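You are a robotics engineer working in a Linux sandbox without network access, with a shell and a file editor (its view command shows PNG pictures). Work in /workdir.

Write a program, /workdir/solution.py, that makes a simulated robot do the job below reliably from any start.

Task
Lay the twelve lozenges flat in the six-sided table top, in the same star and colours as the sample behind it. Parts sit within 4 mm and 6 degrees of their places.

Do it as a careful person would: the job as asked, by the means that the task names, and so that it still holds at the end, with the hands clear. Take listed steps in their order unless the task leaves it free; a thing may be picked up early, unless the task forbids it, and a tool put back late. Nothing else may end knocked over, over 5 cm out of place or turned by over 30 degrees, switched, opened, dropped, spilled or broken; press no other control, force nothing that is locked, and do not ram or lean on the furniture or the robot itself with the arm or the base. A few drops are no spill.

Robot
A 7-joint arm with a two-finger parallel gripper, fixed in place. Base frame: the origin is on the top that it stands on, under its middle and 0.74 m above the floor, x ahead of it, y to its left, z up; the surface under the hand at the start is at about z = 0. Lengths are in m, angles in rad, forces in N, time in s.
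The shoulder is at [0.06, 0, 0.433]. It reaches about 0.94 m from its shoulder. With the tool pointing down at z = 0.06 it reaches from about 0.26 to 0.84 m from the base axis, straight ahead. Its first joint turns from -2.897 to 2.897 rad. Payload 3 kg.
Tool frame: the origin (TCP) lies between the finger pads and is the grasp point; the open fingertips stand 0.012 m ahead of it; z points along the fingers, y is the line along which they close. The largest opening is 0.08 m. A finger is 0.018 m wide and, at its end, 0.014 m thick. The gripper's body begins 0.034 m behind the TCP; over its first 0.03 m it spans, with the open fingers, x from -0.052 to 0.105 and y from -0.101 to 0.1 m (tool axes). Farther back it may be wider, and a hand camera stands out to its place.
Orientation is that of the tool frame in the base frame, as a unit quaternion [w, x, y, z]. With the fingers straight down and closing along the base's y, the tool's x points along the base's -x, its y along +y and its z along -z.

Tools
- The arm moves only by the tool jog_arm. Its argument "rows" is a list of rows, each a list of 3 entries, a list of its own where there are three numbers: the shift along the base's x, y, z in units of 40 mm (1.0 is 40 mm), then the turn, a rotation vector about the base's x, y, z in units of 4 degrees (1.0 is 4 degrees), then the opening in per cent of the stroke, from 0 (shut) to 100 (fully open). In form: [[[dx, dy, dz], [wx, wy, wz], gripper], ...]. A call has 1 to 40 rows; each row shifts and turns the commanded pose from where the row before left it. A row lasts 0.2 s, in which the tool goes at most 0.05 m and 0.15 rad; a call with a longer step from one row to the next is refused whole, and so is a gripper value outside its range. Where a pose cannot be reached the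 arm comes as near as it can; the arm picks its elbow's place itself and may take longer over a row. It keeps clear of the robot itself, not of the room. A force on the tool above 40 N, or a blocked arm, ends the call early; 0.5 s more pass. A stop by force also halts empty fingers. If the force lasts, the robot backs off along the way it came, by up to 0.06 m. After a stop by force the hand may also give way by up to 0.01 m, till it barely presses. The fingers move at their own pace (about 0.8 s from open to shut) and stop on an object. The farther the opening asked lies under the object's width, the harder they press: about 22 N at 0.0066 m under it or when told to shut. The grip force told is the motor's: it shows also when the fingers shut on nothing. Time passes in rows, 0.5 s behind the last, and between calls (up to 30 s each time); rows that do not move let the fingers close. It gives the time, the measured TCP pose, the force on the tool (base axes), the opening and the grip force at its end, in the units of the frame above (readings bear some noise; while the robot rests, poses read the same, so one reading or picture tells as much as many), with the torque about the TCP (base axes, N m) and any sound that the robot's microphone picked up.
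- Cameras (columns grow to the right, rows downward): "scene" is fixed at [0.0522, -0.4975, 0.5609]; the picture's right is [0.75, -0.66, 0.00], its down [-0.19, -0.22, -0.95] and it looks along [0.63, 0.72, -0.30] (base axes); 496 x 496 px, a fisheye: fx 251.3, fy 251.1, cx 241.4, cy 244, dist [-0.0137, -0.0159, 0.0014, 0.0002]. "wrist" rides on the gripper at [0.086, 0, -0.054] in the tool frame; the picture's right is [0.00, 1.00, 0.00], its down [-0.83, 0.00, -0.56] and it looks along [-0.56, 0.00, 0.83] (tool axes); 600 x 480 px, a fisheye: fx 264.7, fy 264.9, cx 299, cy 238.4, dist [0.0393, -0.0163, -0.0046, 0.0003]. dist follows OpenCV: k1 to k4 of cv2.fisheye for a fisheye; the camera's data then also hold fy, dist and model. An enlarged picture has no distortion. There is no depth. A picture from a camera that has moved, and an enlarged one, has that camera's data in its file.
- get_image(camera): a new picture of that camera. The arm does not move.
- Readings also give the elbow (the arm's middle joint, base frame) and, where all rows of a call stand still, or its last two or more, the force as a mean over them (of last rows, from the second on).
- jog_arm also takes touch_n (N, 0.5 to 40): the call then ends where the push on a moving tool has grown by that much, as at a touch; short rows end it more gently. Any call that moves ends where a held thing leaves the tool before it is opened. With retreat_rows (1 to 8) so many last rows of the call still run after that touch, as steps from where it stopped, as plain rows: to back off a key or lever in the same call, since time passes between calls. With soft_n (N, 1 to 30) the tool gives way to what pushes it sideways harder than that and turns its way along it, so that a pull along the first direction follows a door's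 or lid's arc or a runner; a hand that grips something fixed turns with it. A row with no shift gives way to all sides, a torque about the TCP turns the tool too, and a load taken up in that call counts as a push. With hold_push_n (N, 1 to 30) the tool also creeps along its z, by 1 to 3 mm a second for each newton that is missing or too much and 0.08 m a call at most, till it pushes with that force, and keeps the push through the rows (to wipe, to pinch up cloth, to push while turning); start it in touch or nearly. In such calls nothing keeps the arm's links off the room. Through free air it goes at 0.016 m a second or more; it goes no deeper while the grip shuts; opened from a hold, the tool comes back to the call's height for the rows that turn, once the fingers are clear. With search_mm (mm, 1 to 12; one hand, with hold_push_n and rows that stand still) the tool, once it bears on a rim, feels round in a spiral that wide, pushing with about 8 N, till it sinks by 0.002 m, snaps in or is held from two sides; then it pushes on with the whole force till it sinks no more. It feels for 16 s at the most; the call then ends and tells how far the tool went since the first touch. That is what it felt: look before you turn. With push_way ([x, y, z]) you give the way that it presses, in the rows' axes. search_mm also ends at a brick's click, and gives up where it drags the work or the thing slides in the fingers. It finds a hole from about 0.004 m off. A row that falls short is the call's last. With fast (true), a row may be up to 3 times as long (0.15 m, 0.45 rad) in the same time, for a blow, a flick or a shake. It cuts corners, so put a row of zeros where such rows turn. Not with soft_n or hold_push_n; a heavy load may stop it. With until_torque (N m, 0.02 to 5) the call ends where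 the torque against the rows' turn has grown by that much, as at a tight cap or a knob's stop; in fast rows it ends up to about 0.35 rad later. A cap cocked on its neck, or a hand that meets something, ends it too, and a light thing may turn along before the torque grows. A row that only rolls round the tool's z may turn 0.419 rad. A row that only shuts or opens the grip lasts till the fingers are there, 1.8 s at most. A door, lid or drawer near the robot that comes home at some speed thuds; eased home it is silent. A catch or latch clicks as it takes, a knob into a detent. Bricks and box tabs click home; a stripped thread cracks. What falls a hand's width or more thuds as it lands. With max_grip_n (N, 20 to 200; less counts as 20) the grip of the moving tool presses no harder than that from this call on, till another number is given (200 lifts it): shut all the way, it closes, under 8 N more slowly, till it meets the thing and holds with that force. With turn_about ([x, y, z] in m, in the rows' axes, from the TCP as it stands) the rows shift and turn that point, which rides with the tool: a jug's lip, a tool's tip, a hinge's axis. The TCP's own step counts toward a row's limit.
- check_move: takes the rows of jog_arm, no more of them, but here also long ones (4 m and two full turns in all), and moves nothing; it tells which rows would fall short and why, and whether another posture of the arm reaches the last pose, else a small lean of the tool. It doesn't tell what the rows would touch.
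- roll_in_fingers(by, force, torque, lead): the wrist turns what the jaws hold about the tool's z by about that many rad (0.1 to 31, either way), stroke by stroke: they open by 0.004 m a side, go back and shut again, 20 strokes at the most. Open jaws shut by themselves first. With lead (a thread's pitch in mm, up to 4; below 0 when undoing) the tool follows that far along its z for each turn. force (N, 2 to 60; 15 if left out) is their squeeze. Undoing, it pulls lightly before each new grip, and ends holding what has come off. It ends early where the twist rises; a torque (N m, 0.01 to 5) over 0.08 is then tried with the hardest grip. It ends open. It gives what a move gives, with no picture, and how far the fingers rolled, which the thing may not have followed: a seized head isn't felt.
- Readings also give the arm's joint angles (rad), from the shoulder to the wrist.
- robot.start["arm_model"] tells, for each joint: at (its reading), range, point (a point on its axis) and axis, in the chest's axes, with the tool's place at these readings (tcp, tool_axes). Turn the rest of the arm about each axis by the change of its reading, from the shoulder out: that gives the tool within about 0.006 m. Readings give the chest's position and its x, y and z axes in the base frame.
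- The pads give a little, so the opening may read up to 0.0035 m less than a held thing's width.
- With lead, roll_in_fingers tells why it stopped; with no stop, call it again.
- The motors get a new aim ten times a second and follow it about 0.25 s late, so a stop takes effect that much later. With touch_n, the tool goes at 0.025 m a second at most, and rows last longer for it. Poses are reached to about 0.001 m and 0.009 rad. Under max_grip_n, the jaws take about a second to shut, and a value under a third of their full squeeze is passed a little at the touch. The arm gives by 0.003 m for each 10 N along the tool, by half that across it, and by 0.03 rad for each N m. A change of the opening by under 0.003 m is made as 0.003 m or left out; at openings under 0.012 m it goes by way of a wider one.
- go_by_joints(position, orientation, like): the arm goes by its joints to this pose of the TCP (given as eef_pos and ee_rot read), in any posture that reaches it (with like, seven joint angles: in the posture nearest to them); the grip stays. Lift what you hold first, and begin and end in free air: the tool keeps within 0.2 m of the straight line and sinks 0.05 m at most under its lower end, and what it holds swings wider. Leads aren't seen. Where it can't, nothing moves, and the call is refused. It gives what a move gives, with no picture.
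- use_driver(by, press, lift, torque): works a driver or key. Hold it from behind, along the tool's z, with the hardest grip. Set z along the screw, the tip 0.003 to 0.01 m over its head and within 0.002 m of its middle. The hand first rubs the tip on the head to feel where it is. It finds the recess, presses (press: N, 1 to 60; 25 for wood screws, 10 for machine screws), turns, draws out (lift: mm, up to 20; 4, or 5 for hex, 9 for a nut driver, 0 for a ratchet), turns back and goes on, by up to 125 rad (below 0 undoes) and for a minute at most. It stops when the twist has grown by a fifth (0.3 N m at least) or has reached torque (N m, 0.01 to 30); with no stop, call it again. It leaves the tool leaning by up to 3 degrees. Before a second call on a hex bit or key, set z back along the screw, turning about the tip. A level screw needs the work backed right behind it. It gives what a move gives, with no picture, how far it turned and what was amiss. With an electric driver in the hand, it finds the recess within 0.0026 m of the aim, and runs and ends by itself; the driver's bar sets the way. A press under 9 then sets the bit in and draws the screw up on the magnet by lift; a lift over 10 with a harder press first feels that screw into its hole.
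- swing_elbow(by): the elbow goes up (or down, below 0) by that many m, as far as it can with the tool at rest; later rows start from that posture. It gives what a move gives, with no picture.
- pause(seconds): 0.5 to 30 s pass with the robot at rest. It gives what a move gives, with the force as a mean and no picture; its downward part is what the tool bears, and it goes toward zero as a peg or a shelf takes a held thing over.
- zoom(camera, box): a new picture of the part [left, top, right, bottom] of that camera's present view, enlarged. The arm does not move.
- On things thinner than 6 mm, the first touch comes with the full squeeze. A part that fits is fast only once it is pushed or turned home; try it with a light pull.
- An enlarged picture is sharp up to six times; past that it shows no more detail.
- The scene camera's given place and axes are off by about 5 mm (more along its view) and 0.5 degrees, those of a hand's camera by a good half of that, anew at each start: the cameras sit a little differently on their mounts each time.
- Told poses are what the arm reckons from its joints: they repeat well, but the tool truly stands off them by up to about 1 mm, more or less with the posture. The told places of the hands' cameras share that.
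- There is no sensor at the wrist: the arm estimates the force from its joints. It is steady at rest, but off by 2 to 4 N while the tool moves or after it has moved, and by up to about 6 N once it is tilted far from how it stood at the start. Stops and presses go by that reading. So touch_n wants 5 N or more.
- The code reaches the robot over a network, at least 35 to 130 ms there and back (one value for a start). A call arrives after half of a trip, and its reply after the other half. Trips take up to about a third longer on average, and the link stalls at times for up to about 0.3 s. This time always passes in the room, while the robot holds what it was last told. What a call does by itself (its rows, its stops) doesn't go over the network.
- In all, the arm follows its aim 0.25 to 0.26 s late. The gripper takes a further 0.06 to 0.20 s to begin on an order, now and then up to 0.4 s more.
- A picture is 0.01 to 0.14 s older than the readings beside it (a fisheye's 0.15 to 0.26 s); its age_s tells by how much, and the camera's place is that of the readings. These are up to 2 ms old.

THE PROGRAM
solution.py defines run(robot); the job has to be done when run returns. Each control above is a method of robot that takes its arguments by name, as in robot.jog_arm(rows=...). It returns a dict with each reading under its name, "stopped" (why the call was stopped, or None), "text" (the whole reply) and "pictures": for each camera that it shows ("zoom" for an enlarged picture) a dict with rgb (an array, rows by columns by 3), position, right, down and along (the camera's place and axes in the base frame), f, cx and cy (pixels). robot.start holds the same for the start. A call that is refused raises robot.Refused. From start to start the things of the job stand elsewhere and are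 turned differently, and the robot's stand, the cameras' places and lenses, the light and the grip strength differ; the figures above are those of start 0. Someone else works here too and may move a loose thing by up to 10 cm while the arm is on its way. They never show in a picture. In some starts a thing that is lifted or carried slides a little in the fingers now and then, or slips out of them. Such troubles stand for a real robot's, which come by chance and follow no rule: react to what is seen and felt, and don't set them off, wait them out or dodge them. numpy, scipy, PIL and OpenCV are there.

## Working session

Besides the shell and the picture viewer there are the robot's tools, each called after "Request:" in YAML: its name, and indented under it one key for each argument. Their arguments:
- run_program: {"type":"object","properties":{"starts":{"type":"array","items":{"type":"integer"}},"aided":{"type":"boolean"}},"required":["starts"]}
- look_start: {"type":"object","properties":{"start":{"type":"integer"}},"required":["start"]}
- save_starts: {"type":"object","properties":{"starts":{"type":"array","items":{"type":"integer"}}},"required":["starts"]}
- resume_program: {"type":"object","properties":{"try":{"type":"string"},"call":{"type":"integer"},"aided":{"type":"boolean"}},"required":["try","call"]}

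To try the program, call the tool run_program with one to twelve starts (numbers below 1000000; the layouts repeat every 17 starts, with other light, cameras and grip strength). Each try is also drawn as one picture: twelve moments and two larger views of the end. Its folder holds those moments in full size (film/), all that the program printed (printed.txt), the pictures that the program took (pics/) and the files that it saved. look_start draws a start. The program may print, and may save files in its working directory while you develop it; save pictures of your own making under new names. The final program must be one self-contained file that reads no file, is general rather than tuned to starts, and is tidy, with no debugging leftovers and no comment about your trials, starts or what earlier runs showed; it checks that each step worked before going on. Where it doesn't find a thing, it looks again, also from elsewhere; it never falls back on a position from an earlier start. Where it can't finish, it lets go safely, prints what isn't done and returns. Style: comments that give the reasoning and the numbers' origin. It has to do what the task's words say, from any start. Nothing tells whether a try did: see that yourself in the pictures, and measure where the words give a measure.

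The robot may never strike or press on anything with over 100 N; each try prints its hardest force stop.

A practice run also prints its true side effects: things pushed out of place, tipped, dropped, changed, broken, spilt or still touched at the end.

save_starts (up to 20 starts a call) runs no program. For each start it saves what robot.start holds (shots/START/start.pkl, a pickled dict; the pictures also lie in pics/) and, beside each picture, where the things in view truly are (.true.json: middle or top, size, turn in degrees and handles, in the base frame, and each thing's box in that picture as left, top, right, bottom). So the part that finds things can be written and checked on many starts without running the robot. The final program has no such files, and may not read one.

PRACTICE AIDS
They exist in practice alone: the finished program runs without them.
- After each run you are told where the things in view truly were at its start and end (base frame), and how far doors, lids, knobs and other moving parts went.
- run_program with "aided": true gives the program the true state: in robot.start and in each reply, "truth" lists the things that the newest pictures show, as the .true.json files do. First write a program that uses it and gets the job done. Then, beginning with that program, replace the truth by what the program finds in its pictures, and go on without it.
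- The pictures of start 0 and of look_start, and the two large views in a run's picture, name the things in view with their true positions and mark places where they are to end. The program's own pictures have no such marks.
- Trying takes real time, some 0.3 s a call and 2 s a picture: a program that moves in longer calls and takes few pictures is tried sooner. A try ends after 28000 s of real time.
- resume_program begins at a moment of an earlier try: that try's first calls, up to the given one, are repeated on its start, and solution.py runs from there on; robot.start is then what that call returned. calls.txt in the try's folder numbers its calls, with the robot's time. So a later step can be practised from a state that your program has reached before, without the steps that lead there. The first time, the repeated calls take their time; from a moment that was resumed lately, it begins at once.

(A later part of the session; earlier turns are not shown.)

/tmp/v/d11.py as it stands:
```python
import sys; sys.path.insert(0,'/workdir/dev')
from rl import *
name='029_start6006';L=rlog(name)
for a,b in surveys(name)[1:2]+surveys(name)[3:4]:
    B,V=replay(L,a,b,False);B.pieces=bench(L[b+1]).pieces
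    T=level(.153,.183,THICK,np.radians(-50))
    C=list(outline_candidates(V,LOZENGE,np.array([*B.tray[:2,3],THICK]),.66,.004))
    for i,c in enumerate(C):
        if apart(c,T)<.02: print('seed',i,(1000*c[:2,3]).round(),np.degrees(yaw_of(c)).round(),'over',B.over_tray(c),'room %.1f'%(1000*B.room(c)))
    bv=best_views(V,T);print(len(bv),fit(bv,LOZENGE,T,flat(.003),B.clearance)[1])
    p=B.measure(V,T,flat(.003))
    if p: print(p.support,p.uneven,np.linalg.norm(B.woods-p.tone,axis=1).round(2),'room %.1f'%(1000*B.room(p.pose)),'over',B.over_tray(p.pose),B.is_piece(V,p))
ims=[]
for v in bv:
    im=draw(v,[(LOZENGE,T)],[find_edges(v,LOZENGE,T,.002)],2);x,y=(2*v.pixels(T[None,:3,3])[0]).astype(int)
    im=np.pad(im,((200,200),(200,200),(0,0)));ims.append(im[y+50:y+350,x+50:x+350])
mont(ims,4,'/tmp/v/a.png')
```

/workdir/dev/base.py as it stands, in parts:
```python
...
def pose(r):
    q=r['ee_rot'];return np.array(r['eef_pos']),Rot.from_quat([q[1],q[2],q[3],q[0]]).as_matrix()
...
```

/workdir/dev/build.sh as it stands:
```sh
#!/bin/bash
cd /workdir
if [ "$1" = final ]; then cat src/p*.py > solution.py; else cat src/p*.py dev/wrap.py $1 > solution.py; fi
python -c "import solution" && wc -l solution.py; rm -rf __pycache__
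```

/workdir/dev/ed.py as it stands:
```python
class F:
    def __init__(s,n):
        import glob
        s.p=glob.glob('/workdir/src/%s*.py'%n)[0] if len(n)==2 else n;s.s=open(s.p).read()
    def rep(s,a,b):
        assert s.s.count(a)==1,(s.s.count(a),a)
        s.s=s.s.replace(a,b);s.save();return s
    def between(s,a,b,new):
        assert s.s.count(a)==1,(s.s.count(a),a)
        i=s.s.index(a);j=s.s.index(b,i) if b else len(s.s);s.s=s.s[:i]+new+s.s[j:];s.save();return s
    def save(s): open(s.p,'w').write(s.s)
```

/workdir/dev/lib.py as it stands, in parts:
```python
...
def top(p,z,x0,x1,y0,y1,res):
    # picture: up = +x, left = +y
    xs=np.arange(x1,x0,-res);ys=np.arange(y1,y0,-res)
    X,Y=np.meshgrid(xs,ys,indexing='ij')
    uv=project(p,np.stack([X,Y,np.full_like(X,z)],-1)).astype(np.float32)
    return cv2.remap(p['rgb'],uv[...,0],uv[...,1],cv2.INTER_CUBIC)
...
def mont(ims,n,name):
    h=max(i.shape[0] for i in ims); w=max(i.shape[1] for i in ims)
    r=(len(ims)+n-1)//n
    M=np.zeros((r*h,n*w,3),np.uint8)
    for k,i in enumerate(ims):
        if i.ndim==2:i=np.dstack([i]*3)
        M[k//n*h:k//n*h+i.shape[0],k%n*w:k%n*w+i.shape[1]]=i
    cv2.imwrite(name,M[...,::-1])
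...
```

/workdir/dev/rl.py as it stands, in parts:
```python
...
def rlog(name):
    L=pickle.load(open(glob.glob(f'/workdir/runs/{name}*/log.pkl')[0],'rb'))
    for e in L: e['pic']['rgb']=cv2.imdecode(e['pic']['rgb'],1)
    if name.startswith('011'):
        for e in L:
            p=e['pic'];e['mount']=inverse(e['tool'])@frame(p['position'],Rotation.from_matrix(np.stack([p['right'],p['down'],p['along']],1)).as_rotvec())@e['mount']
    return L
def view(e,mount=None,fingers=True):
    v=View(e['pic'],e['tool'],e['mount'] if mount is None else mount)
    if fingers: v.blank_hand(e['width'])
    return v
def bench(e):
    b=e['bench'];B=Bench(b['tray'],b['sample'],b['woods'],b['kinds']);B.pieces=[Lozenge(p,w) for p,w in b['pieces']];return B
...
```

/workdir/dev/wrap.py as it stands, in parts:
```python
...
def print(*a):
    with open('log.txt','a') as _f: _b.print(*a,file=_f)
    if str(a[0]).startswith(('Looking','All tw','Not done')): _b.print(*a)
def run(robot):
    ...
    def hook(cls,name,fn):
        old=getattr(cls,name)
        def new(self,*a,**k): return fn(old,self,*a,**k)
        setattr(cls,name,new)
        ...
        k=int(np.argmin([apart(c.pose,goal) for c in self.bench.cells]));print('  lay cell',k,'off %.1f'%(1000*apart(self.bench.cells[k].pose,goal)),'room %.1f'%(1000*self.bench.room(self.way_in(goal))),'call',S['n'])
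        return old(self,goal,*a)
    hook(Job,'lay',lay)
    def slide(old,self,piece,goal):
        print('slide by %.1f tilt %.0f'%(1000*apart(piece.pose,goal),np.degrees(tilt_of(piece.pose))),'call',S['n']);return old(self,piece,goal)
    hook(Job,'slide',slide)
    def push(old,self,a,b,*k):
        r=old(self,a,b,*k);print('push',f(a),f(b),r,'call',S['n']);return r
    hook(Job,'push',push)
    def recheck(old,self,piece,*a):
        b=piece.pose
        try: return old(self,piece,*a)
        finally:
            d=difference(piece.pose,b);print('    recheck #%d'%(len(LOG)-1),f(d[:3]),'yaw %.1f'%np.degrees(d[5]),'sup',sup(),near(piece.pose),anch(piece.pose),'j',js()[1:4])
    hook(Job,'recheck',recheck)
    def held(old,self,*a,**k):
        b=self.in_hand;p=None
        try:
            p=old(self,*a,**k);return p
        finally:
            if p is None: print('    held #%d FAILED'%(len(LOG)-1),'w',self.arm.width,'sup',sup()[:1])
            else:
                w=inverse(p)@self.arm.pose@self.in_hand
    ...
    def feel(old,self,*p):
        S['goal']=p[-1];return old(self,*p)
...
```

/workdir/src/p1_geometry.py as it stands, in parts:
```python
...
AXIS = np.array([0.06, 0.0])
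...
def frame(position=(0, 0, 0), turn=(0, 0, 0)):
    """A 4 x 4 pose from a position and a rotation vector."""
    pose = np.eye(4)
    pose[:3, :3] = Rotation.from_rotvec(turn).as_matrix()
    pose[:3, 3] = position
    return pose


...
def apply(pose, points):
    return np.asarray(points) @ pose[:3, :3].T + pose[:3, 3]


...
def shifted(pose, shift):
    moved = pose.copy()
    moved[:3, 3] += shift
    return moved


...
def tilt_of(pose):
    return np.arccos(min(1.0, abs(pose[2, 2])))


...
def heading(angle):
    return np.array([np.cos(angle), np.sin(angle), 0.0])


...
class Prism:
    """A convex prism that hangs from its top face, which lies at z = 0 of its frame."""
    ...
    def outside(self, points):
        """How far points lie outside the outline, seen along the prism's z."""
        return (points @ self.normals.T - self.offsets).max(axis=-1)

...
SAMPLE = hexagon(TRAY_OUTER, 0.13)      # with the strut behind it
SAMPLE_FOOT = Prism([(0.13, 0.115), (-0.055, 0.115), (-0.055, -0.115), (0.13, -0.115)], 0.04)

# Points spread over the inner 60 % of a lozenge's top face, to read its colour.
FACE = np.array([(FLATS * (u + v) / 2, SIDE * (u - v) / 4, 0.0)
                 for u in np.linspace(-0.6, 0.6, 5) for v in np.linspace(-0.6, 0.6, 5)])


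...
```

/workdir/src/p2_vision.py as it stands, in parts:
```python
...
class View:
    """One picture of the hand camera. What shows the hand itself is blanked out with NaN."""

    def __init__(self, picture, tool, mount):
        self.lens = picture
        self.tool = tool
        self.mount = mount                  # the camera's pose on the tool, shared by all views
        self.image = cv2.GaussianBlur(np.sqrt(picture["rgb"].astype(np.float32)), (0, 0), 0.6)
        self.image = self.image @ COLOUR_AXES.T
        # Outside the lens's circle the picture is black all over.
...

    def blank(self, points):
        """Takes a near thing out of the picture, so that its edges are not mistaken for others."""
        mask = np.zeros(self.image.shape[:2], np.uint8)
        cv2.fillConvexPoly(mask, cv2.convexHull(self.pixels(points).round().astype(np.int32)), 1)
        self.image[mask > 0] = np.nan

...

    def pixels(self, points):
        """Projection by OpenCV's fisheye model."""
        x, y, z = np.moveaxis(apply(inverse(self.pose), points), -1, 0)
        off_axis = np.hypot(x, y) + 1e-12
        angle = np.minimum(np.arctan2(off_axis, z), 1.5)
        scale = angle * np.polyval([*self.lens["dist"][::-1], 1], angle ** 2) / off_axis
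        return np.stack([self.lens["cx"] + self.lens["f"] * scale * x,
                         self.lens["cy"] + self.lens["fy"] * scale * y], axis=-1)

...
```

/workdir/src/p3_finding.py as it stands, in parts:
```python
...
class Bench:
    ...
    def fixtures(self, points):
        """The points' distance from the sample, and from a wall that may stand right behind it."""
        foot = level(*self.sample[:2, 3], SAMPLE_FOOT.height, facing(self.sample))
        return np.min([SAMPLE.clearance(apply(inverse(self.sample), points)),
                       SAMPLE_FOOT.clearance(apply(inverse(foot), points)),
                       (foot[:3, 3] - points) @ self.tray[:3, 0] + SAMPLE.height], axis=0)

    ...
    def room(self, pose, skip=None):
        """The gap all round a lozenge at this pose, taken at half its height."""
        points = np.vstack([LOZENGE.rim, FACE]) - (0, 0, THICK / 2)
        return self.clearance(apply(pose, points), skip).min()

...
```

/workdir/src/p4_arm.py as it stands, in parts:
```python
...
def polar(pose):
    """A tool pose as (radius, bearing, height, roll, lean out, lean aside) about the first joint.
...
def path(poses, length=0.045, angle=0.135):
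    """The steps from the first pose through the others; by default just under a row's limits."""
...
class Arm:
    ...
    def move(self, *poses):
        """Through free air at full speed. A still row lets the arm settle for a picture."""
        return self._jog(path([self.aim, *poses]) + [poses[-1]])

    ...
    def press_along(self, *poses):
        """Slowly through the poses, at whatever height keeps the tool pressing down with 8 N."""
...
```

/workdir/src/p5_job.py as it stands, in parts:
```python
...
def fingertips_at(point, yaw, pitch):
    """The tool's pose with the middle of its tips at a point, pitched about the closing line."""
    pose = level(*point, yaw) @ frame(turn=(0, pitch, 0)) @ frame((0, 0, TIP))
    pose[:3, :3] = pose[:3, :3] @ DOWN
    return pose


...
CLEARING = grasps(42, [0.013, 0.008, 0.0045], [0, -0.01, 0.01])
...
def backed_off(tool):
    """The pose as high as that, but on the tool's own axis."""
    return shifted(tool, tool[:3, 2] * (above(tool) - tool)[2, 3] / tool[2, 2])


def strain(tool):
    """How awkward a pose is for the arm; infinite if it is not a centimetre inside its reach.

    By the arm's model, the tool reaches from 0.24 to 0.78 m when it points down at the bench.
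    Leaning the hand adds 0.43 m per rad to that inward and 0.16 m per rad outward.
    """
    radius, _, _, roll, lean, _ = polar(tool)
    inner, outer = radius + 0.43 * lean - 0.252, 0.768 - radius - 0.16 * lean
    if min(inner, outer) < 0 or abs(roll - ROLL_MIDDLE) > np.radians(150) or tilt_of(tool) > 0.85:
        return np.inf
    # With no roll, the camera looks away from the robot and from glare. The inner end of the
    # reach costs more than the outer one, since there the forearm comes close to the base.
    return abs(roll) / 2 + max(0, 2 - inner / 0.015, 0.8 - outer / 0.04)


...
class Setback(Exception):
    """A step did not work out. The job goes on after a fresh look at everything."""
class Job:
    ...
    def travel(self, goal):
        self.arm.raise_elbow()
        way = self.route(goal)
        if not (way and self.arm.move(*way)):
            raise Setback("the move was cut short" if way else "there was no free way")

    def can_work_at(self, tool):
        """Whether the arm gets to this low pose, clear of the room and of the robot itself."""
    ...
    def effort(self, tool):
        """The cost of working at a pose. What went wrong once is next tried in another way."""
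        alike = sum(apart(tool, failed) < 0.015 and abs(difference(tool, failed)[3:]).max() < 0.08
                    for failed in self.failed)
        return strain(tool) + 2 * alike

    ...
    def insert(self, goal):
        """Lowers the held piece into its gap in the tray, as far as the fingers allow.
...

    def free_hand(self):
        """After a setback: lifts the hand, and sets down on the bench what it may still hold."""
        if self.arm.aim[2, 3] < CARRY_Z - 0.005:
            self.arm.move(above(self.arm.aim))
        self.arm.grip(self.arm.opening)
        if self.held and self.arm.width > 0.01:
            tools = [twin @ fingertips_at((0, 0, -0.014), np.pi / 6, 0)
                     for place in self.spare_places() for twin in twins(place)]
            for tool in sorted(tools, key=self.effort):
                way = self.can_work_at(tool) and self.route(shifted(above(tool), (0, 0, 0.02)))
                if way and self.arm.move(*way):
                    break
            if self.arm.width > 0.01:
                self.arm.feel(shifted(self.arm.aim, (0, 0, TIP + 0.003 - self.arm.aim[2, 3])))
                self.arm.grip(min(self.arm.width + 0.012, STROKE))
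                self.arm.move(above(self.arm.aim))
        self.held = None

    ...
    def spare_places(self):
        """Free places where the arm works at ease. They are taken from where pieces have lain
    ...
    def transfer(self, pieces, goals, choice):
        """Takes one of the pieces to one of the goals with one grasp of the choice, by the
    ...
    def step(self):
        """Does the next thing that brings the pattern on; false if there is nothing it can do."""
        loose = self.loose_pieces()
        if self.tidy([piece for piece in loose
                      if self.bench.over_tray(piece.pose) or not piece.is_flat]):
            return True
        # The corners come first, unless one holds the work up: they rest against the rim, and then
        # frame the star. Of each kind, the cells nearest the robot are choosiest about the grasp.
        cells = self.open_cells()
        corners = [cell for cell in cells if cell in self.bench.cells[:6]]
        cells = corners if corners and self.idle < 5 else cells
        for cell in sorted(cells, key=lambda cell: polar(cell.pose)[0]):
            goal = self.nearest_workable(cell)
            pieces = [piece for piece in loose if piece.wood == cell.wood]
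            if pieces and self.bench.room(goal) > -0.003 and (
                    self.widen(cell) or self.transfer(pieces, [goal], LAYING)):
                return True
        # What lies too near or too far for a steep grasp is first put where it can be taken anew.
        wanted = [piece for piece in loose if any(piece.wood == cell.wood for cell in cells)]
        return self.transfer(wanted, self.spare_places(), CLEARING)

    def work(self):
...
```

View /tmp/v/a.png

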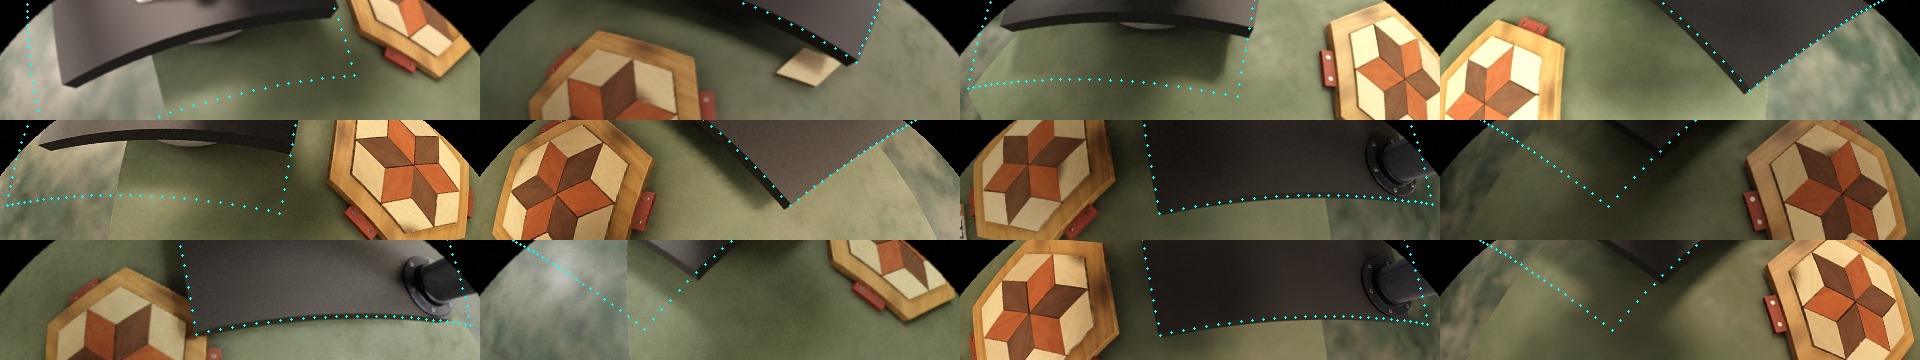

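```bash
cd /workdir/dev; cat > /tmp/v/e5.py <<'EOF'
import sys; sys.path.insert(0,'/workdir/dev')
from ed import F
F('p1').rep('''SAMPLE_FOOT = Prism([(0.13, 0.115), (-0.055, 0.115), (-0.055, -0.115), (0.13, -0.115)], 0.04)
''','''SAMPLE_FOOT = Prism([(0.13, 0.115), (-0.055, 0.115), (-0.055, -0.115), (0.13, -0.115)], 0.04)

# The plate under the arm, which overhangs the bench, and the height of its top; in the base frame.
PLATE = Prism([(0.148, 0.218), (-0.25, 0.218), (-0.25, -0.132), (0.148, -0.132)], 0.03)
PLATE_Z = 0.097
''')
F('p2').rep('''    """One picture of the hand camera. What shows the hand itself is blanked out with NaN."""''','''    """One picture of the hand camera. What shows the robot itself is blanked out with NaN."""''').between('    def blank(self, points):','    def pixels(self, points):','''    def blank_within(self, outline):
        mask = np.zeros(self.image.shape[:2], np.uint8)
        self.image[cv2.fillPoly(mask, [outline.round().astype(np.int32)], 1) > 0] = np.nan

    def blank(self, points):
        """Takes a near thing out of the picture, so that its edges are not mistaken for others."""
        self.blank_within(cv2.convexHull(self.pixels(points).astype(np.float32)))

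    def blank_body(self, margin):
        """The gripper's body fills the picture below its front edge."""
        edge = [(0.03 + margin, y, margin - 0.037) for y in np.linspace(-0.13, 0.13, 27)]
        height, width = self.image.shape[:2]
        self.blank_within(np.vstack([self.pixels(apply(self.tool, edge)),
                                     (width, height), (0, height)]))

    def blank_robot(self, opening):
        """Takes out the fingers, the body with a margin for the mount's error, and the plate."""
        profile = ((-0.001, 0.014), (0.018, 0.014), (-0.001, -0.012), (0.038, -0.03),
                   (0.008, -0.04), (0.038, -0.04))
        for side in (-1, 1):
            self.blank(apply(self.tool, [(x, side * (opening / 2 + y), z)
                                         for x in (-0.012, 0.012) for y, z in profile]))
        self.blank_body(0.004)
        outline = np.linspace(PLATE.starts, PLATE.ends, 30, axis=1).reshape(-1, 3)
        for depth in (0, 0.5, 1):
            self.blank_within(self.pixels(outline + (0, 0, PLATE_Z - depth * PLATE.height)))

''')
for n in ('p4','p5'):
    f=F(n);f.s=f.s.replace('blank_hand','blank_robot');f.save()
F('p5').rep('''or tilt_of(tool) > 0.85:''','''or tilt_of(tool) > 1:''').rep('''    def free_hand(self):''','''    def draw_out(self, piece):
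        """Draws a piece that cannot be gripped 50 mm toward open bench, with the shut fingers on
        its top. If the hand leans far over, they get under the edge of the robot's plate."""
        def openness(point):
            return min(PLATE.outside(point), self.bench.fixtures(point),
                       0.85 - np.linalg.norm(point[:2] - AXIS))

        draws = []
        for yaw, lean in itertools.product(np.radians(np.arange(0, 360, 30)),
                                           np.radians((0, 18, 36, 45, 54))):
            way = 0.05 * heading(yaw)
            gain = openness(piece.pose[:3, 3] + way) - openness(piece.pose[:3, 3])
            # The tips' lower edge bears half way out on the top; farther out the piece would tip.
            spot = max(apply(piece.pose, 0.85 * FACE), key=lambda point: point @ way)
            tips = spot + 0.009 * (np.sin(lean) * np.array([0, 0, 1]) - np.cos(lean) * heading(yaw))
            if gain > 0.02 and self.bench.room(shifted(piece.pose, way), piece) > 0.002:
                draws += [(self.effort(tool) + 3 * lean - 100 * gain, tool, shifted(tool, way))
                          for tool in (fingertips_at(tips, yaw, lean),
                                       fingertips_at(tips, yaw + np.pi, -lean))]
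        for cost, start, end in sorted(draws, key=lambda draw: draw[0]):
            if cost + strain(end) < np.inf and self.can_work_at(start) and self.can_work_at(end):
                self.trying = start
                self.arm.opening = 0
                self.travel(backed_off(start))
                if not self.arm.feel(shifted(start, (0, 0, 0.005)), shifted(start, (0, 0, -0.004))):
                    self.arm.press_along(end)
                self.arm.move(backed_off(self.arm.aim))
                raise Setback("a lozenge could not be gripped and was drawn into the open")

    def free_hand(self):''').rep('''        return self.transfer(wanted, self.spare_places(), CLEARING)
''','''        if self.transfer(wanted, self.spare_places(), CLEARING):
            return True
        for piece in wanted:
            self.draw_out(piece)
        return False
''')
F('/workdir/dev/wrap.py').rep('''    hook(Job,'push',push)
''','''    hook(Job,'push',push)
    def draw(old,self,p):
        n=S['cm'];self.trying=None
        try: old(self,p)
        finally: print('push draw_out',f(p.pose[:3,3]),'checks',S['cm']-n,'call',S['n'],None if self.trying is None else (f(self.trying[:3,3]),f(np.degrees(polar(self.trying)[3:]),1,0)))
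    hook(Job,'draw_out',draw)
''')
EOF
python /tmp/v/e5.py; sed -i 's/blank_hand/blank_robot/g' *.py; ./build.sh; export OMP_NUM_THREADS=1; python /tmp/v/d11.py; python - <<'EOF'
import sys; sys.path.insert(0,'/workdir/dev')
from rl import *
L=rlog('029_start6006')
mont([cv2.resize(draw(view(L[i])),(400,320),interpolation=cv2.INTER_AREA) for i in (39,41,43,45,46,47,48,49)],4,'/tmp/v/b.png')
EOF
```

```text
1680 solution.py
seed 18 [154. 182.] 130.0 over False room 8.5
seed 130 [154. 182.] 35.0 over False room 8.5
2 (np.float64(0.0), np.float64(0.75))
seed 19 [154. 182.] 130.0 over False room 8.5
seed 146 [154. 178.] 45.0 over False room 8.5
2 (np.float64(0.0), np.float64(0.75))
```

View /tmp/v/b.png

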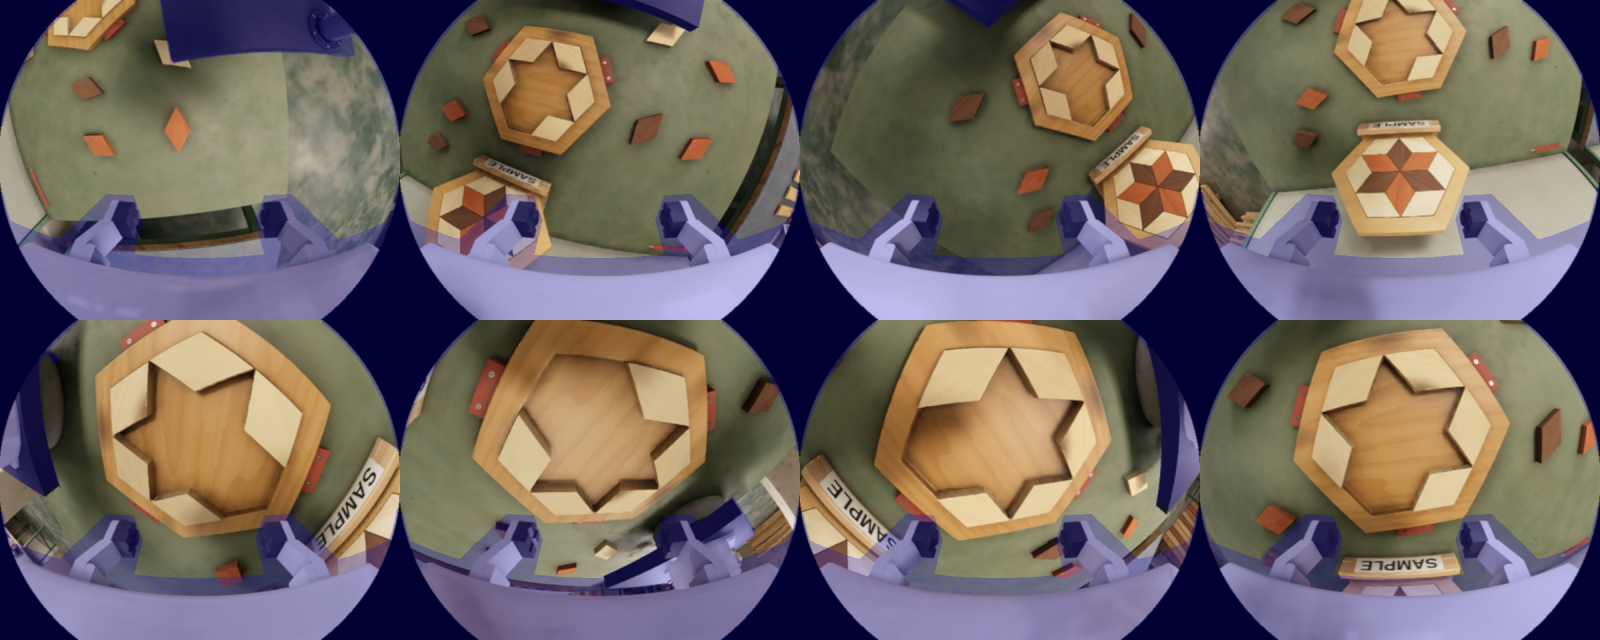

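```bash
cd /workdir; cat src/p1_geometry.py; cat src/p2_vision.py
```

```text
import itertools
from dataclasses import dataclass

import cv2
import numpy as np
from scipy.cluster.hierarchy import fclusterdata
from scipy.ndimage import gaussian_filter1d, maximum_filter
from scipy.optimize import linear_sum_assignment
from scipy.spatial.transform import Rotation

# ---------------------------------------------------------------- sizes (m, rad)

# A lozenge is a prism on a 60 degree rhombus. Its frame lies in the middle of its top face,
# with x along the long diagonal.
SIDE, THICK = 0.061, 0.017
FLATS = SIDE * np.sin(np.pi / 3)        # between two parallel sides; also half the long diagonal

# The table top is a hexagonal tray. Its frame lies in its middle at the height of the rim,
# with x toward the side that faces the sample. Widths are from the middle to a side.
TRAY_OUTER, TRAY_INNER = 0.1385, 0.108
RIM_Z, FLOOR_Z = 0.020, 0.008
LAID_Z = FLOOR_Z + THICK                # top face of a lozenge that lies in the tray

# Laid edge to edge, the pattern is 2.3 mm narrower all round than the tray. The cells' middles
# are set so far out that the corners meet the rim and each joint is 1.3 mm wide.
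CORNER_RADIUS, STAR_RADIUS = 1.5 * SIDE + 0.0026, FLATS + 0.0013

# The sample leans back on a stand; this is the height of its pattern's middle.
SAMPLE_Z, SAMPLE_LEAN = 0.1535, np.radians(14.5)

# The robot: where its first joint's axis stands, and the tool's axes when it points down.
AXIS = np.array([0.06, 0.0])
DOWN = np.diag([-1.0, 1.0, -1.0])
ROLL_MIDDLE = np.radians(45)            # the last joint turns 164 degrees to either side of this
TIP = 0.012                             # fingertips ahead of the grasp point
STROKE = 0.08


# ---------------------------------------------------------------- geometry

def frame(position=(0, 0, 0), turn=(0, 0, 0)):
    """A 4 x 4 pose from a position and a rotation vector."""
    pose = np.eye(4)
    pose[:3, :3] = Rotation.from_rotvec(turn).as_matrix()
    pose[:3, 3] = position
    return pose


def level(x, y, z, yaw):
    return frame((x, y, z), (0, 0, yaw))


def apply(pose, points):
    return np.asarray(points) @ pose[:3, :3].T + pose[:3, 3]


def inverse(pose):
    return np.linalg.inv(pose)


def shifted(pose, shift):
    moved = pose.copy()
    moved[:3, 3] += shift
    return moved


def difference(goal, pose):
    """Shift and rotation vector, in base axes, that take pose to goal."""
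    turn = Rotation.from_matrix(goal[:3, :3] @ pose[:3, :3].T).as_rotvec()
    return np.r_[goal[:3, 3] - pose[:3, 3], turn]


def advanced(pose, step):
    """The pose after a step of the kind that difference() gives."""
    moved = shifted(pose, step[:3])
    moved[:3, :3] = Rotation.from_rotvec(step[3:]).as_matrix() @ pose[:3, :3]
    return moved


def yaw_of(pose):
    return np.arctan2(pose[1, 0], pose[0, 0])


def tilt_of(pose):
    return np.arccos(min(1.0, abs(pose[2, 2])))


def twins(pose):
    """A lozenge looks the same after half a turn."""
    return pose, pose @ level(0, 0, 0, np.pi)


def aligned(pose, like):
    """The twin of a lozenge's pose that is turned most like another."""
    return max(twins(pose), key=lambda twin: twin[:3, 0] @ like[:3, 0])


def heading(angle):
    return np.array([np.cos(angle), np.sin(angle), 0.0])


def apart(a, b):
    """Distance between two poses, seen from above."""
    return np.linalg.norm(a[:2, 3] - b[:2, 3])


class Prism:
    """A convex prism that hangs from its top face, which lies at z = 0 of its frame."""

    def __init__(self, corners, height):
        self.height = height
        self.starts = np.array([(x, y, 0.0) for x, y, *_ in corners])
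        self.ends = np.roll(self.starts, -1, axis=0)
        outward = np.cross(self.ends - self.starts, (0, 0, 1))
        self.normals = outward / np.linalg.norm(outward, axis=1, keepdims=True)
        self.offsets = (self.normals * self.starts).sum(axis=1)
        self.stretches = round(np.linalg.norm(outward[0]) / 0.012)      # per side, to fit edges by
        self.rim = np.linspace(self.starts, self.ends, 10, endpoint=False).reshape(-1, 3)

    def corners(self, margin):
        """The corners of the prism, grown by about that much all round."""
        top = self.starts * (1 + margin / self.offsets[0]) + (0, 0, margin)
        return np.vstack([top, top - (0, 0, self.height + 2 * margin)])

    def outside(self, points):
        """How far points lie outside the outline, seen along the prism's z."""
        return (points @ self.normals.T - self.offsets).max(axis=-1)

    def clearance(self, points):
        """A lower bound of the points' distance from the solid; below 0 inside it."""
        z = points[..., 2]
        return np.maximum(self.outside(points), np.maximum(z, -self.height - z))


def hexagon(to_side, height):
    return Prism([heading(np.pi / 6 + k * np.pi / 3) * to_side / np.cos(np.pi / 6)
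                  for k in range(6)], height)


LOZENGE = Prism([(FLATS, 0), (0, SIDE / 2), (-FLATS, 0), (0, -SIDE / 2)], THICK)
LOZENGE_SIDE = Prism(np.array([(1, 1), (-1, 1), (-1, -1), (1, -1)]) * (SIDE, THICK) / 2, FLATS)
TRAY = hexagon(TRAY_OUTER, RIM_Z)
RECESS = hexagon(TRAY_INNER, RIM_Z - FLOOR_Z)
SAMPLE = hexagon(TRAY_OUTER, 0.13)      # with the strut behind it
SAMPLE_FOOT = Prism([(0.13, 0.115), (-0.055, 0.115), (-0.055, -0.115), (0.13, -0.115)], 0.04)

# The plate under the arm, which overhangs the bench, and the height of its top; in the base frame.
PLATE = Prism([(0.148, 0.218), (-0.25, 0.218), (-0.25, -0.132), (0.148, -0.132)], 0.03)
PLATE_Z = 0.097

# Points spread over the inner 60 % of a lozenge's top face, to read its colour.
FACE = np.array([(FLATS * (u + v) / 2, SIDE * (u - v) / 4, 0.0)
                 for u in np.linspace(-0.6, 0.6, 5) for v in np.linspace(-0.6, 0.6, 5)])


def standing(top):
    """The poses of a lozenge that stands on a side, given that of the side which is on top:
    for either face, and slanting either way."""
    return [twin @ frame((-way * SIDE / 4, -THICK / 2, -FLATS / 2), (np.pi / 2, 0, 0))
            @ level(0, 0, 0, way * np.pi / 6) for twin in twins(top) for way in (1, -1)]


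def pattern(corner_radius, star_radius):
    """The twelve cells in a hexagon's frame: six across its corners, then the star's six points."""
    corners = [level(*heading(a) * corner_radius, a + np.pi / 2)
               for a in np.radians(np.arange(30, 360, 60))]
    star = [level(*heading(a) * star_radius, a) for a in np.radians(np.arange(0, 360, 60))]
    return corners + star


# ---------------------------------------------------------------- pictures

# Colours are taken as (lightness, red - green, green - blue) of the square roots of the pixel
# values: on that scale a wood keeps nearly the same two chroma values in light and in shade.
# Lightness counts less, since shadows change it too.
COLOUR_AXES = np.array([[0, 0.4, 0], [1, -1, 0], [0, 1, -1]], np.float32)


class View:
    """One picture of the hand camera. What shows the robot itself is blanked out with NaN."""

    def __init__(self, picture, tool, mount):
        self.lens = picture
        self.tool = tool
        self.mount = mount                  # the camera's pose on the tool, shared by all views
        self.image = cv2.GaussianBlur(np.sqrt(picture["rgb"].astype(np.float32)), (0, 0), 0.6)
        self.image = self.image @ COLOUR_AXES.T
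        # Outside the lens's circle the picture is black all over.
        height, width = self.image.shape[:2]
        rows, columns = np.indices((height, width))
        outer = np.hypot(columns - picture["cx"], rows - picture["cy"]) > 0.47 * width
        mask = (outer & (cv2.blur(picture["rgb"].max(axis=2), (3, 3)) < 14)).astype(np.uint8)
        self.image[cv2.dilate(mask, np.ones((9, 9), np.uint8)) > 0] = np.nan
        self.blank_body(0)

    @property
    def pose(self):
        return self.tool @ self.mount

    def blank_within(self, outline):
        mask = np.zeros(self.image.shape[:2], np.uint8)
        self.image[cv2.fillPoly(mask, [outline.round().astype(np.int32)], 1) > 0] = np.nan

    def blank(self, points):
        """Takes a near thing out of the picture, so that its edges are not mistaken for others."""
        self.blank_within(cv2.convexHull(self.pixels(points).astype(np.float32)))

    def blank_body(self, margin):
        """The gripper's body fills the picture below its front edge."""
        edge = [(0.03 + margin, y, margin - 0.037) for y in np.linspace(-0.13, 0.13, 27)]
        height, width = self.image.shape[:2]
        self.blank_within(np.vstack([self.pixels(apply(self.tool, edge)),
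                                     (width, height), (0, height)]))

    def blank_robot(self, opening):
        """Takes out the fingers, the body with a margin for the mount's error, and the plate."""
        profile = ((-0.001, 0.014), (0.018, 0.014), (-0.001, -0.012), (0.038, -0.03),
                   (0.008, -0.04), (0.038, -0.04))
        for side in (-1, 1):
            self.blank(apply(self.tool, [(x, side * (opening / 2 + y), z)
                                         for x in (-0.012, 0.012) for y, z in profile]))
        self.blank_body(0.004)
        outline = np.linspace(PLATE.starts, PLATE.ends, 30, axis=1).reshape(-1, 3)
        for depth in (0, 0.5, 1):
            self.blank_within(self.pixels(outline + (0, 0, PLATE_Z - depth * PLATE.height)))

    def pixels(self, points):
        """Projection by OpenCV's fisheye model."""
        x, y, z = np.moveaxis(apply(inverse(self.pose), points), -1, 0)
        off_axis = np.hypot(x, y) + 1e-12
        angle = np.minimum(np.arctan2(off_axis, z), 1.5)
        scale = angle * np.polyval([*self.lens["dist"][::-1], 1], angle ** 2) / off_axis
        return np.stack([self.lens["cx"] + self.lens["f"] * scale * x,
                         self.lens["cy"] + self.lens["fy"] * scale * y], axis=-1)

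    def colours(self, points):
        """The colour at each point in space; NaN where the picture does not show it."""
        where = self.pixels(points).astype(np.float32)
        grid = where.reshape(-1, where.shape[-2], 2)
        read = cv2.remap(self.image, grid, None, cv2.INTER_LINEAR, borderValue=(np.nan,) * 3)
        return read.reshape(*where.shape[:-1], 3)

    def pixel_size(self, point):
        return np.linalg.norm(point - self.pose[:3, 3]) / self.lens["f"]

    def squareness(self, pose):
        """The sine of the angle at which the view looks onto a lozenge's top face."""
        eye = apply(inverse(pose), self.pose[:3, 3])
        return eye[2] / np.linalg.norm(eye)


def outline_candidates(views, shape, middle, reach, step):
    """Level poses, at the height of middle and within reach of it, where shape's outline shows.

    Each view is redrawn as seen from above. Edges at that height coincide in all views and
    edges at other heights do not, so the mean edge strength picks out the right ones. The
    best come first.
    """
    ticks = np.arange(-reach, reach + step / 2, step)
    plane = np.stack([*np.meshgrid(ticks, ticks), np.zeros((len(ticks),) * 2)], axis=-1) + middle
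    half = 0.4 * np.linalg.norm(shape.ends[0] - shape.starts[0]) / step
    u, v = np.meshgrid(*[np.arange(-int(half) - 2, int(half) + 3)] * 2)
    directions = np.radians(np.arange(0, 180, 5))
    strength = np.zeros((len(directions), len(ticks), len(ticks)), np.float32)
    weight = np.zeros_like(strength)
    for view in views:
        flat = cv2.GaussianBlur(view.colours(plane), (5, 5), 1.0)
        slopes = [cv2.Sobel(flat, cv2.CV_32F, *order) / 2 for order in ((1, 0), (0, 1))]
        seen = np.isfinite(slopes[0] + slopes[1]).all(axis=2)
        slopes = [np.where(seen[..., None], slope, 0) for slope in slopes]
        sharpness = np.linalg.norm(plane - view.pose[:3, 3], axis=2) ** -3.0 * seen
        for k, a in enumerate(directions):
            cos, sin = float(np.cos(a)), float(np.sin(a))
            line = np.clip(1 - abs(u * cos + v * sin), 0, 1) * (abs(v * cos - u * sin) <= half)
            across = cv2.filter2D(slopes[0] * cos + slopes[1] * sin, -1, line / line.sum())
            strength[k] += sharpness * np.tanh(np.linalg.norm(across, axis=2) / 1.5)
            weight[k] += sharpness
    strength /= weight + 1e-6
    # The outline repeats after half a turn (lozenge) or a sixth of one (hexagon).
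    yaws = directions if len(shape.starts) == 4 else directions[:12]
    score = np.zeros((len(yaws), len(ticks), len(ticks)), np.float32)
    for k, yaw in enumerate(yaws):
        turn = level(0, 0, 0, yaw)
        for centre, normal in zip(apply(turn, (shape.starts + shape.ends) / 2),
                                  apply(turn, shape.normals)):
            index = round(np.degrees(np.arctan2(normal[1], normal[0])) / 5) % len(directions)
            move = np.float32([[1, 0, -centre[0] / step], [0, 1, -centre[1] / step]])
            score[k] += cv2.warpAffine(strength[index], move, score.shape[1:]) / len(shape.starts)
    peaks = (score == maximum_filter(score, (7, 9, 9), mode="wrap")) & (score > 0.3)
    found = sorted(np.argwhere(peaks), key=lambda peak: -score[tuple(peak)])
    return (level(*plane[row, column], yaws[k]) for k, row, column in found[:500])


# ---------------------------------------------------------------- fitting shapes to edges

# An edge is looked for at these offsets, as shares of the reach; a few more serve the smoothing.
TICKS = np.arange(-21, 22) / 16
SCATTER = np.random.default_rng(0).uniform(-1, 1, (3000, 6))


@dataclass
class Edges:
    """Short stretches of a shape's edges and where one view shows them; a row per stretch."""
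    points: np.ndarray          # on the shape, in its frame
    place: np.ndarray           # which stretch of the outline it is, counted round the shape
    sharp: np.ndarray           # whether it is the top's edge with the background right behind it
    normals: np.ndarray         # square to the edge and to the line of sight, in base axes
    span: np.ndarray            # how far to either side it was looked for
    strength: np.ndarray        # the change of colour at each of the TICKS
    seen_at: np.ndarray         # the likeliest edge, in the base frame
    contrast: np.ndarray
    sigma: np.ndarray           # how well that is known

    def errors(self, pose):
        return ((self.seen_at - apply(pose, self.points)) * self.normals).sum(axis=1)

    def weights(self, pose, spread):
        """Inverse variances, cut down for faint edges and for those far from the fit."""
        scale = np.hypot(self.sigma, spread)
        return (np.clip(self.contrast / 0.6 - 0.3, 0, 1) / self.sigma ** 2
                / (1 + (self.errors(pose) / (2 * scale)) ** 2) ** 2)

    def slopes(self, pose, about):
        """How the errors fall as the shape is shifted, and turned about a point."""
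        arms = apply(pose, self.points) - about
        return np.hstack([self.normals, np.cross(arms, self.normals)])

    def merits(self, pose, steps):
        """How much of the shape would lie on edges after each of these steps."""
        ticks = self.slopes(pose, pose[:3, 3]) @ steps.T / self.span[:, None] - TICKS[0]
        index = np.clip(ticks / (TICKS[1] - TICKS[0]) + 1.5, 0, len(TICKS) + 1).astype(int)
        table = np.pad(np.tanh(self.strength / 1.5), ((0, 0), (1, 1)))
        return np.where(self.sharp, 1, 0.6) @ np.take_along_axis(table, index, axis=1)


def find_edges(view, shape, pose, reach, clearance=None):
    """Looks for the shape's edges up to reach to either side of where pose puts them.

    Of a side that faces the camera, both the top edge and the foot are used, but count less: the
    one fades when top and side are lit alike, the other in its own shadow. clearance, if given,
    knows the things around, and the stretches that they hide are left out.
    """
    eye = view.pose[:3, 3]
    along = np.linspace(0.07, 0.93, 5 * shape.stretches)[:, None]
    tops = shape.starts[:, None] + along * (shape.ends - shape.starts)[:, None]
    tops = tops.reshape(-1, 5, 3)
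    facing = np.repeat(shape.normals @ apply(inverse(pose), eye) - shape.offsets, shape.stretches)
    place = np.r_[np.arange(len(tops)), np.flatnonzero(facing > 0)]
    local = np.vstack([tops, tops[facing > 0] - (0, 0, shape.height)])
    points = apply(pose, local)
    middles = points[:, 2]
    distance = np.linalg.norm(eye - middles, axis=1)
    rays = (eye - middles) / distance[:, None]
    normals = np.cross(points[:, 1] - points[:, 0], rays)
    normals /= np.linalg.norm(normals, axis=1, keepdims=True)
    pixel = distance / view.lens["f"]
    span = np.maximum(reach, 3 * pixel)
    across = (span[:, None] * TICKS)[..., None] * normals[:, None]
    profile = view.colours(points[:, :, None] + across[:, None]).mean(axis=1)
    # Scaled so that a sharp step reads about as its height.
    strength = np.linalg.norm(gaussian_filter1d(profile, 2.5, 1, order=1, mode="nearest"), axis=2)
    strength *= 2.5 * np.hypot(2.5, 16 * pixel / span)[:, None]
    shown = np.isfinite(strength).all(axis=1)
    if clearance:
        sight = middles[:, None] + rays[:, None] * np.arange(0.003, 0.045, 0.004)[:, None]
        shown &= clearance(sight).min(axis=1) > -0.0005
    if not shown.any():
        return None

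    before, here, after = strength[:, :-2], strength[:, 1:-1], strength[:, 2:]
    crests = np.where((here >= before) & (here > after), here, 0)
    # Any clear edge counts the same, so that a neighbour's stronger one does not win.
    best = np.arange(len(here)), np.argmax(np.tanh(crests) * np.exp(-TICKS[1:-1] ** 2), axis=1)
    bend = np.minimum(before - 2 * here + after, -1e-6)[best]
    offset = span * (TICKS[1:-1][best[1]] - np.clip((after - before)[best] / bend / 2, -1, 1) / 16)
    wall = np.maximum(shape.height * facing[place] / distance, 0)       # how wide the side looks
    sigma = np.hypot(np.hypot(0.4 * pixel, 0.00015), np.minimum(wall / 2, pixel))
    columns = (local[:, 2], place, wall == 0, normals, span, strength,
               middles + offset[:, None] * normals, crests[best], sigma)
    return Edges(*(column[shown] for column in columns))


def settle(seen, pose, start, sigma, reach):
    """The pose that suits the edges best, given that it is within about sigma of start."""
    prior = np.diag(np.asarray(sigma, float) ** -2)
    for spread in reach / 2 ** np.arange(1, 5):
        matrix, pull = prior.copy(), prior @ difference(start, pose)
        for edges in seen:
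            slopes, weights = edges.slopes(pose, pose[:3, 3]), edges.weights(pose, spread)
            matrix += slopes.T @ (slopes * weights[:, None])
            pull += slopes.T @ (weights * edges.errors(pose))
        pose = advanced(pose, np.linalg.solve(matrix, pull))
    return pose


def fit(views, shape, start, sigma, clearance=None):
    """Moves a pose onto the shape's edges. sigma is how far it may be off: x, y, z and turns.

    Single edges are easily mistaken for each other, so the whole outline is first tried at poses
    scattered ever more closely round the best one. Gives the pose and its support: the share of
    the outline that was found there, for the worst side and on the whole.
    """
    def look(reach):
        found = (find_edges(view, shape, pose, reach, clearance) for view in views)
        return [edges for edges in found if edges]

    pose, spread = start, 2 * np.asarray(sigma, float)
    while spread[:3].max() > 0.0025:
        seen, best = look(1.2 * spread[:3].max()), np.zeros(6)
        for scale in (1, 0.4) if seen else ():
            steps = np.vstack([best, best + scale * spread * SCATTER])
            best = steps[np.argmax(sum(edges.merits(pose, steps) for edges in seen))]
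        pose, spread = advanced(pose, best), spread / 3
    for reach in (0.002, 0.0012):
        seen = look(reach)
        pose = settle(seen, pose, start, sigma, reach)
    hits, total = np.zeros((2, len(shape.starts) * shape.stretches))
    for edges in seen:
        near = (abs(edges.errors(pose)) < 0.0005 + 2 * edges.sigma) & (edges.contrast > 0.45)
        hits[np.unique(edges.place[near])] += 1 / edges.span.min()
        total[np.unique(edges.place)] += 1 / edges.span.min()
    hits, total = (tally.reshape(-1, shape.stretches).sum(axis=1) for tally in (hits, total))
    shares = hits / np.maximum(total, 1e-9)
    return pose, (shares.min(), shares.mean())


def calibrate(views, tray, mount):
    """Fits the tray's pose and, in place, the camera's mount to the tray's outer edge.

    Views with the hand turned different ways tell the two apart. Gives the tray's pose; or None,
    with the mount as it was, if the outline does not bear it out.
    """
    # The mount is good to about 3 mm and 0.3 degrees; the tray lies level on the bench.
    prior = np.diag(np.array([0.004] * 3 + [0.01] * 3 + [0.1, 0.1, 0.001, 1e-3, 1e-3, 1]) ** -2)
    given = mount.copy()
    for reach in (0.012, 0.007, 0.004, 0.002, 0.0015):
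        seen = [(view, edges) for view in views if (edges := find_edges(view, TRAY, tray, reach))]
        change = np.zeros(12)
        on_bench = level(*tray[:2, 3], RIM_Z, yaw_of(tray))
        rest = np.r_[difference(given, mount), difference(on_bench, tray)]
        rows, errors, weights = [], [], []
        for view, edges in seen:
            top = edges.sharp
            tool_axes = np.kron(np.eye(2), view.tool[:3, :3])
            by_camera = -edges.slopes(tray, view.pose[:3, 3]) @ tool_axes
            rows.append(np.hstack([by_camera, edges.slopes(tray, tray[:3, 3])])[top])
            errors.append(edges.errors(tray)[top])
            weights.append(edges.weights(tray, 1.0)[top])
        rows, errors, weights = np.vstack(rows), np.concatenate(errors), np.concatenate(weights)
        for spread in reach / 2 ** np.arange(5):
            robust = weights / (1 + ((errors - rows @ change) / np.hypot(spread, 0.0006)) ** 2) ** 2
            change = np.linalg.solve(prior + rows.T @ (rows * robust[:, None]),
                                     prior @ rest + rows.T @ (robust * errors))
        mount[:] = advanced(mount, change[:6])
        tray = advanced(tray, change[6:])
    _, (_, support) = fit(views, TRAY, tray, [0.001] * 6)
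    if support > 0.7:
        return tray
    mount[:] = given
    return None
```

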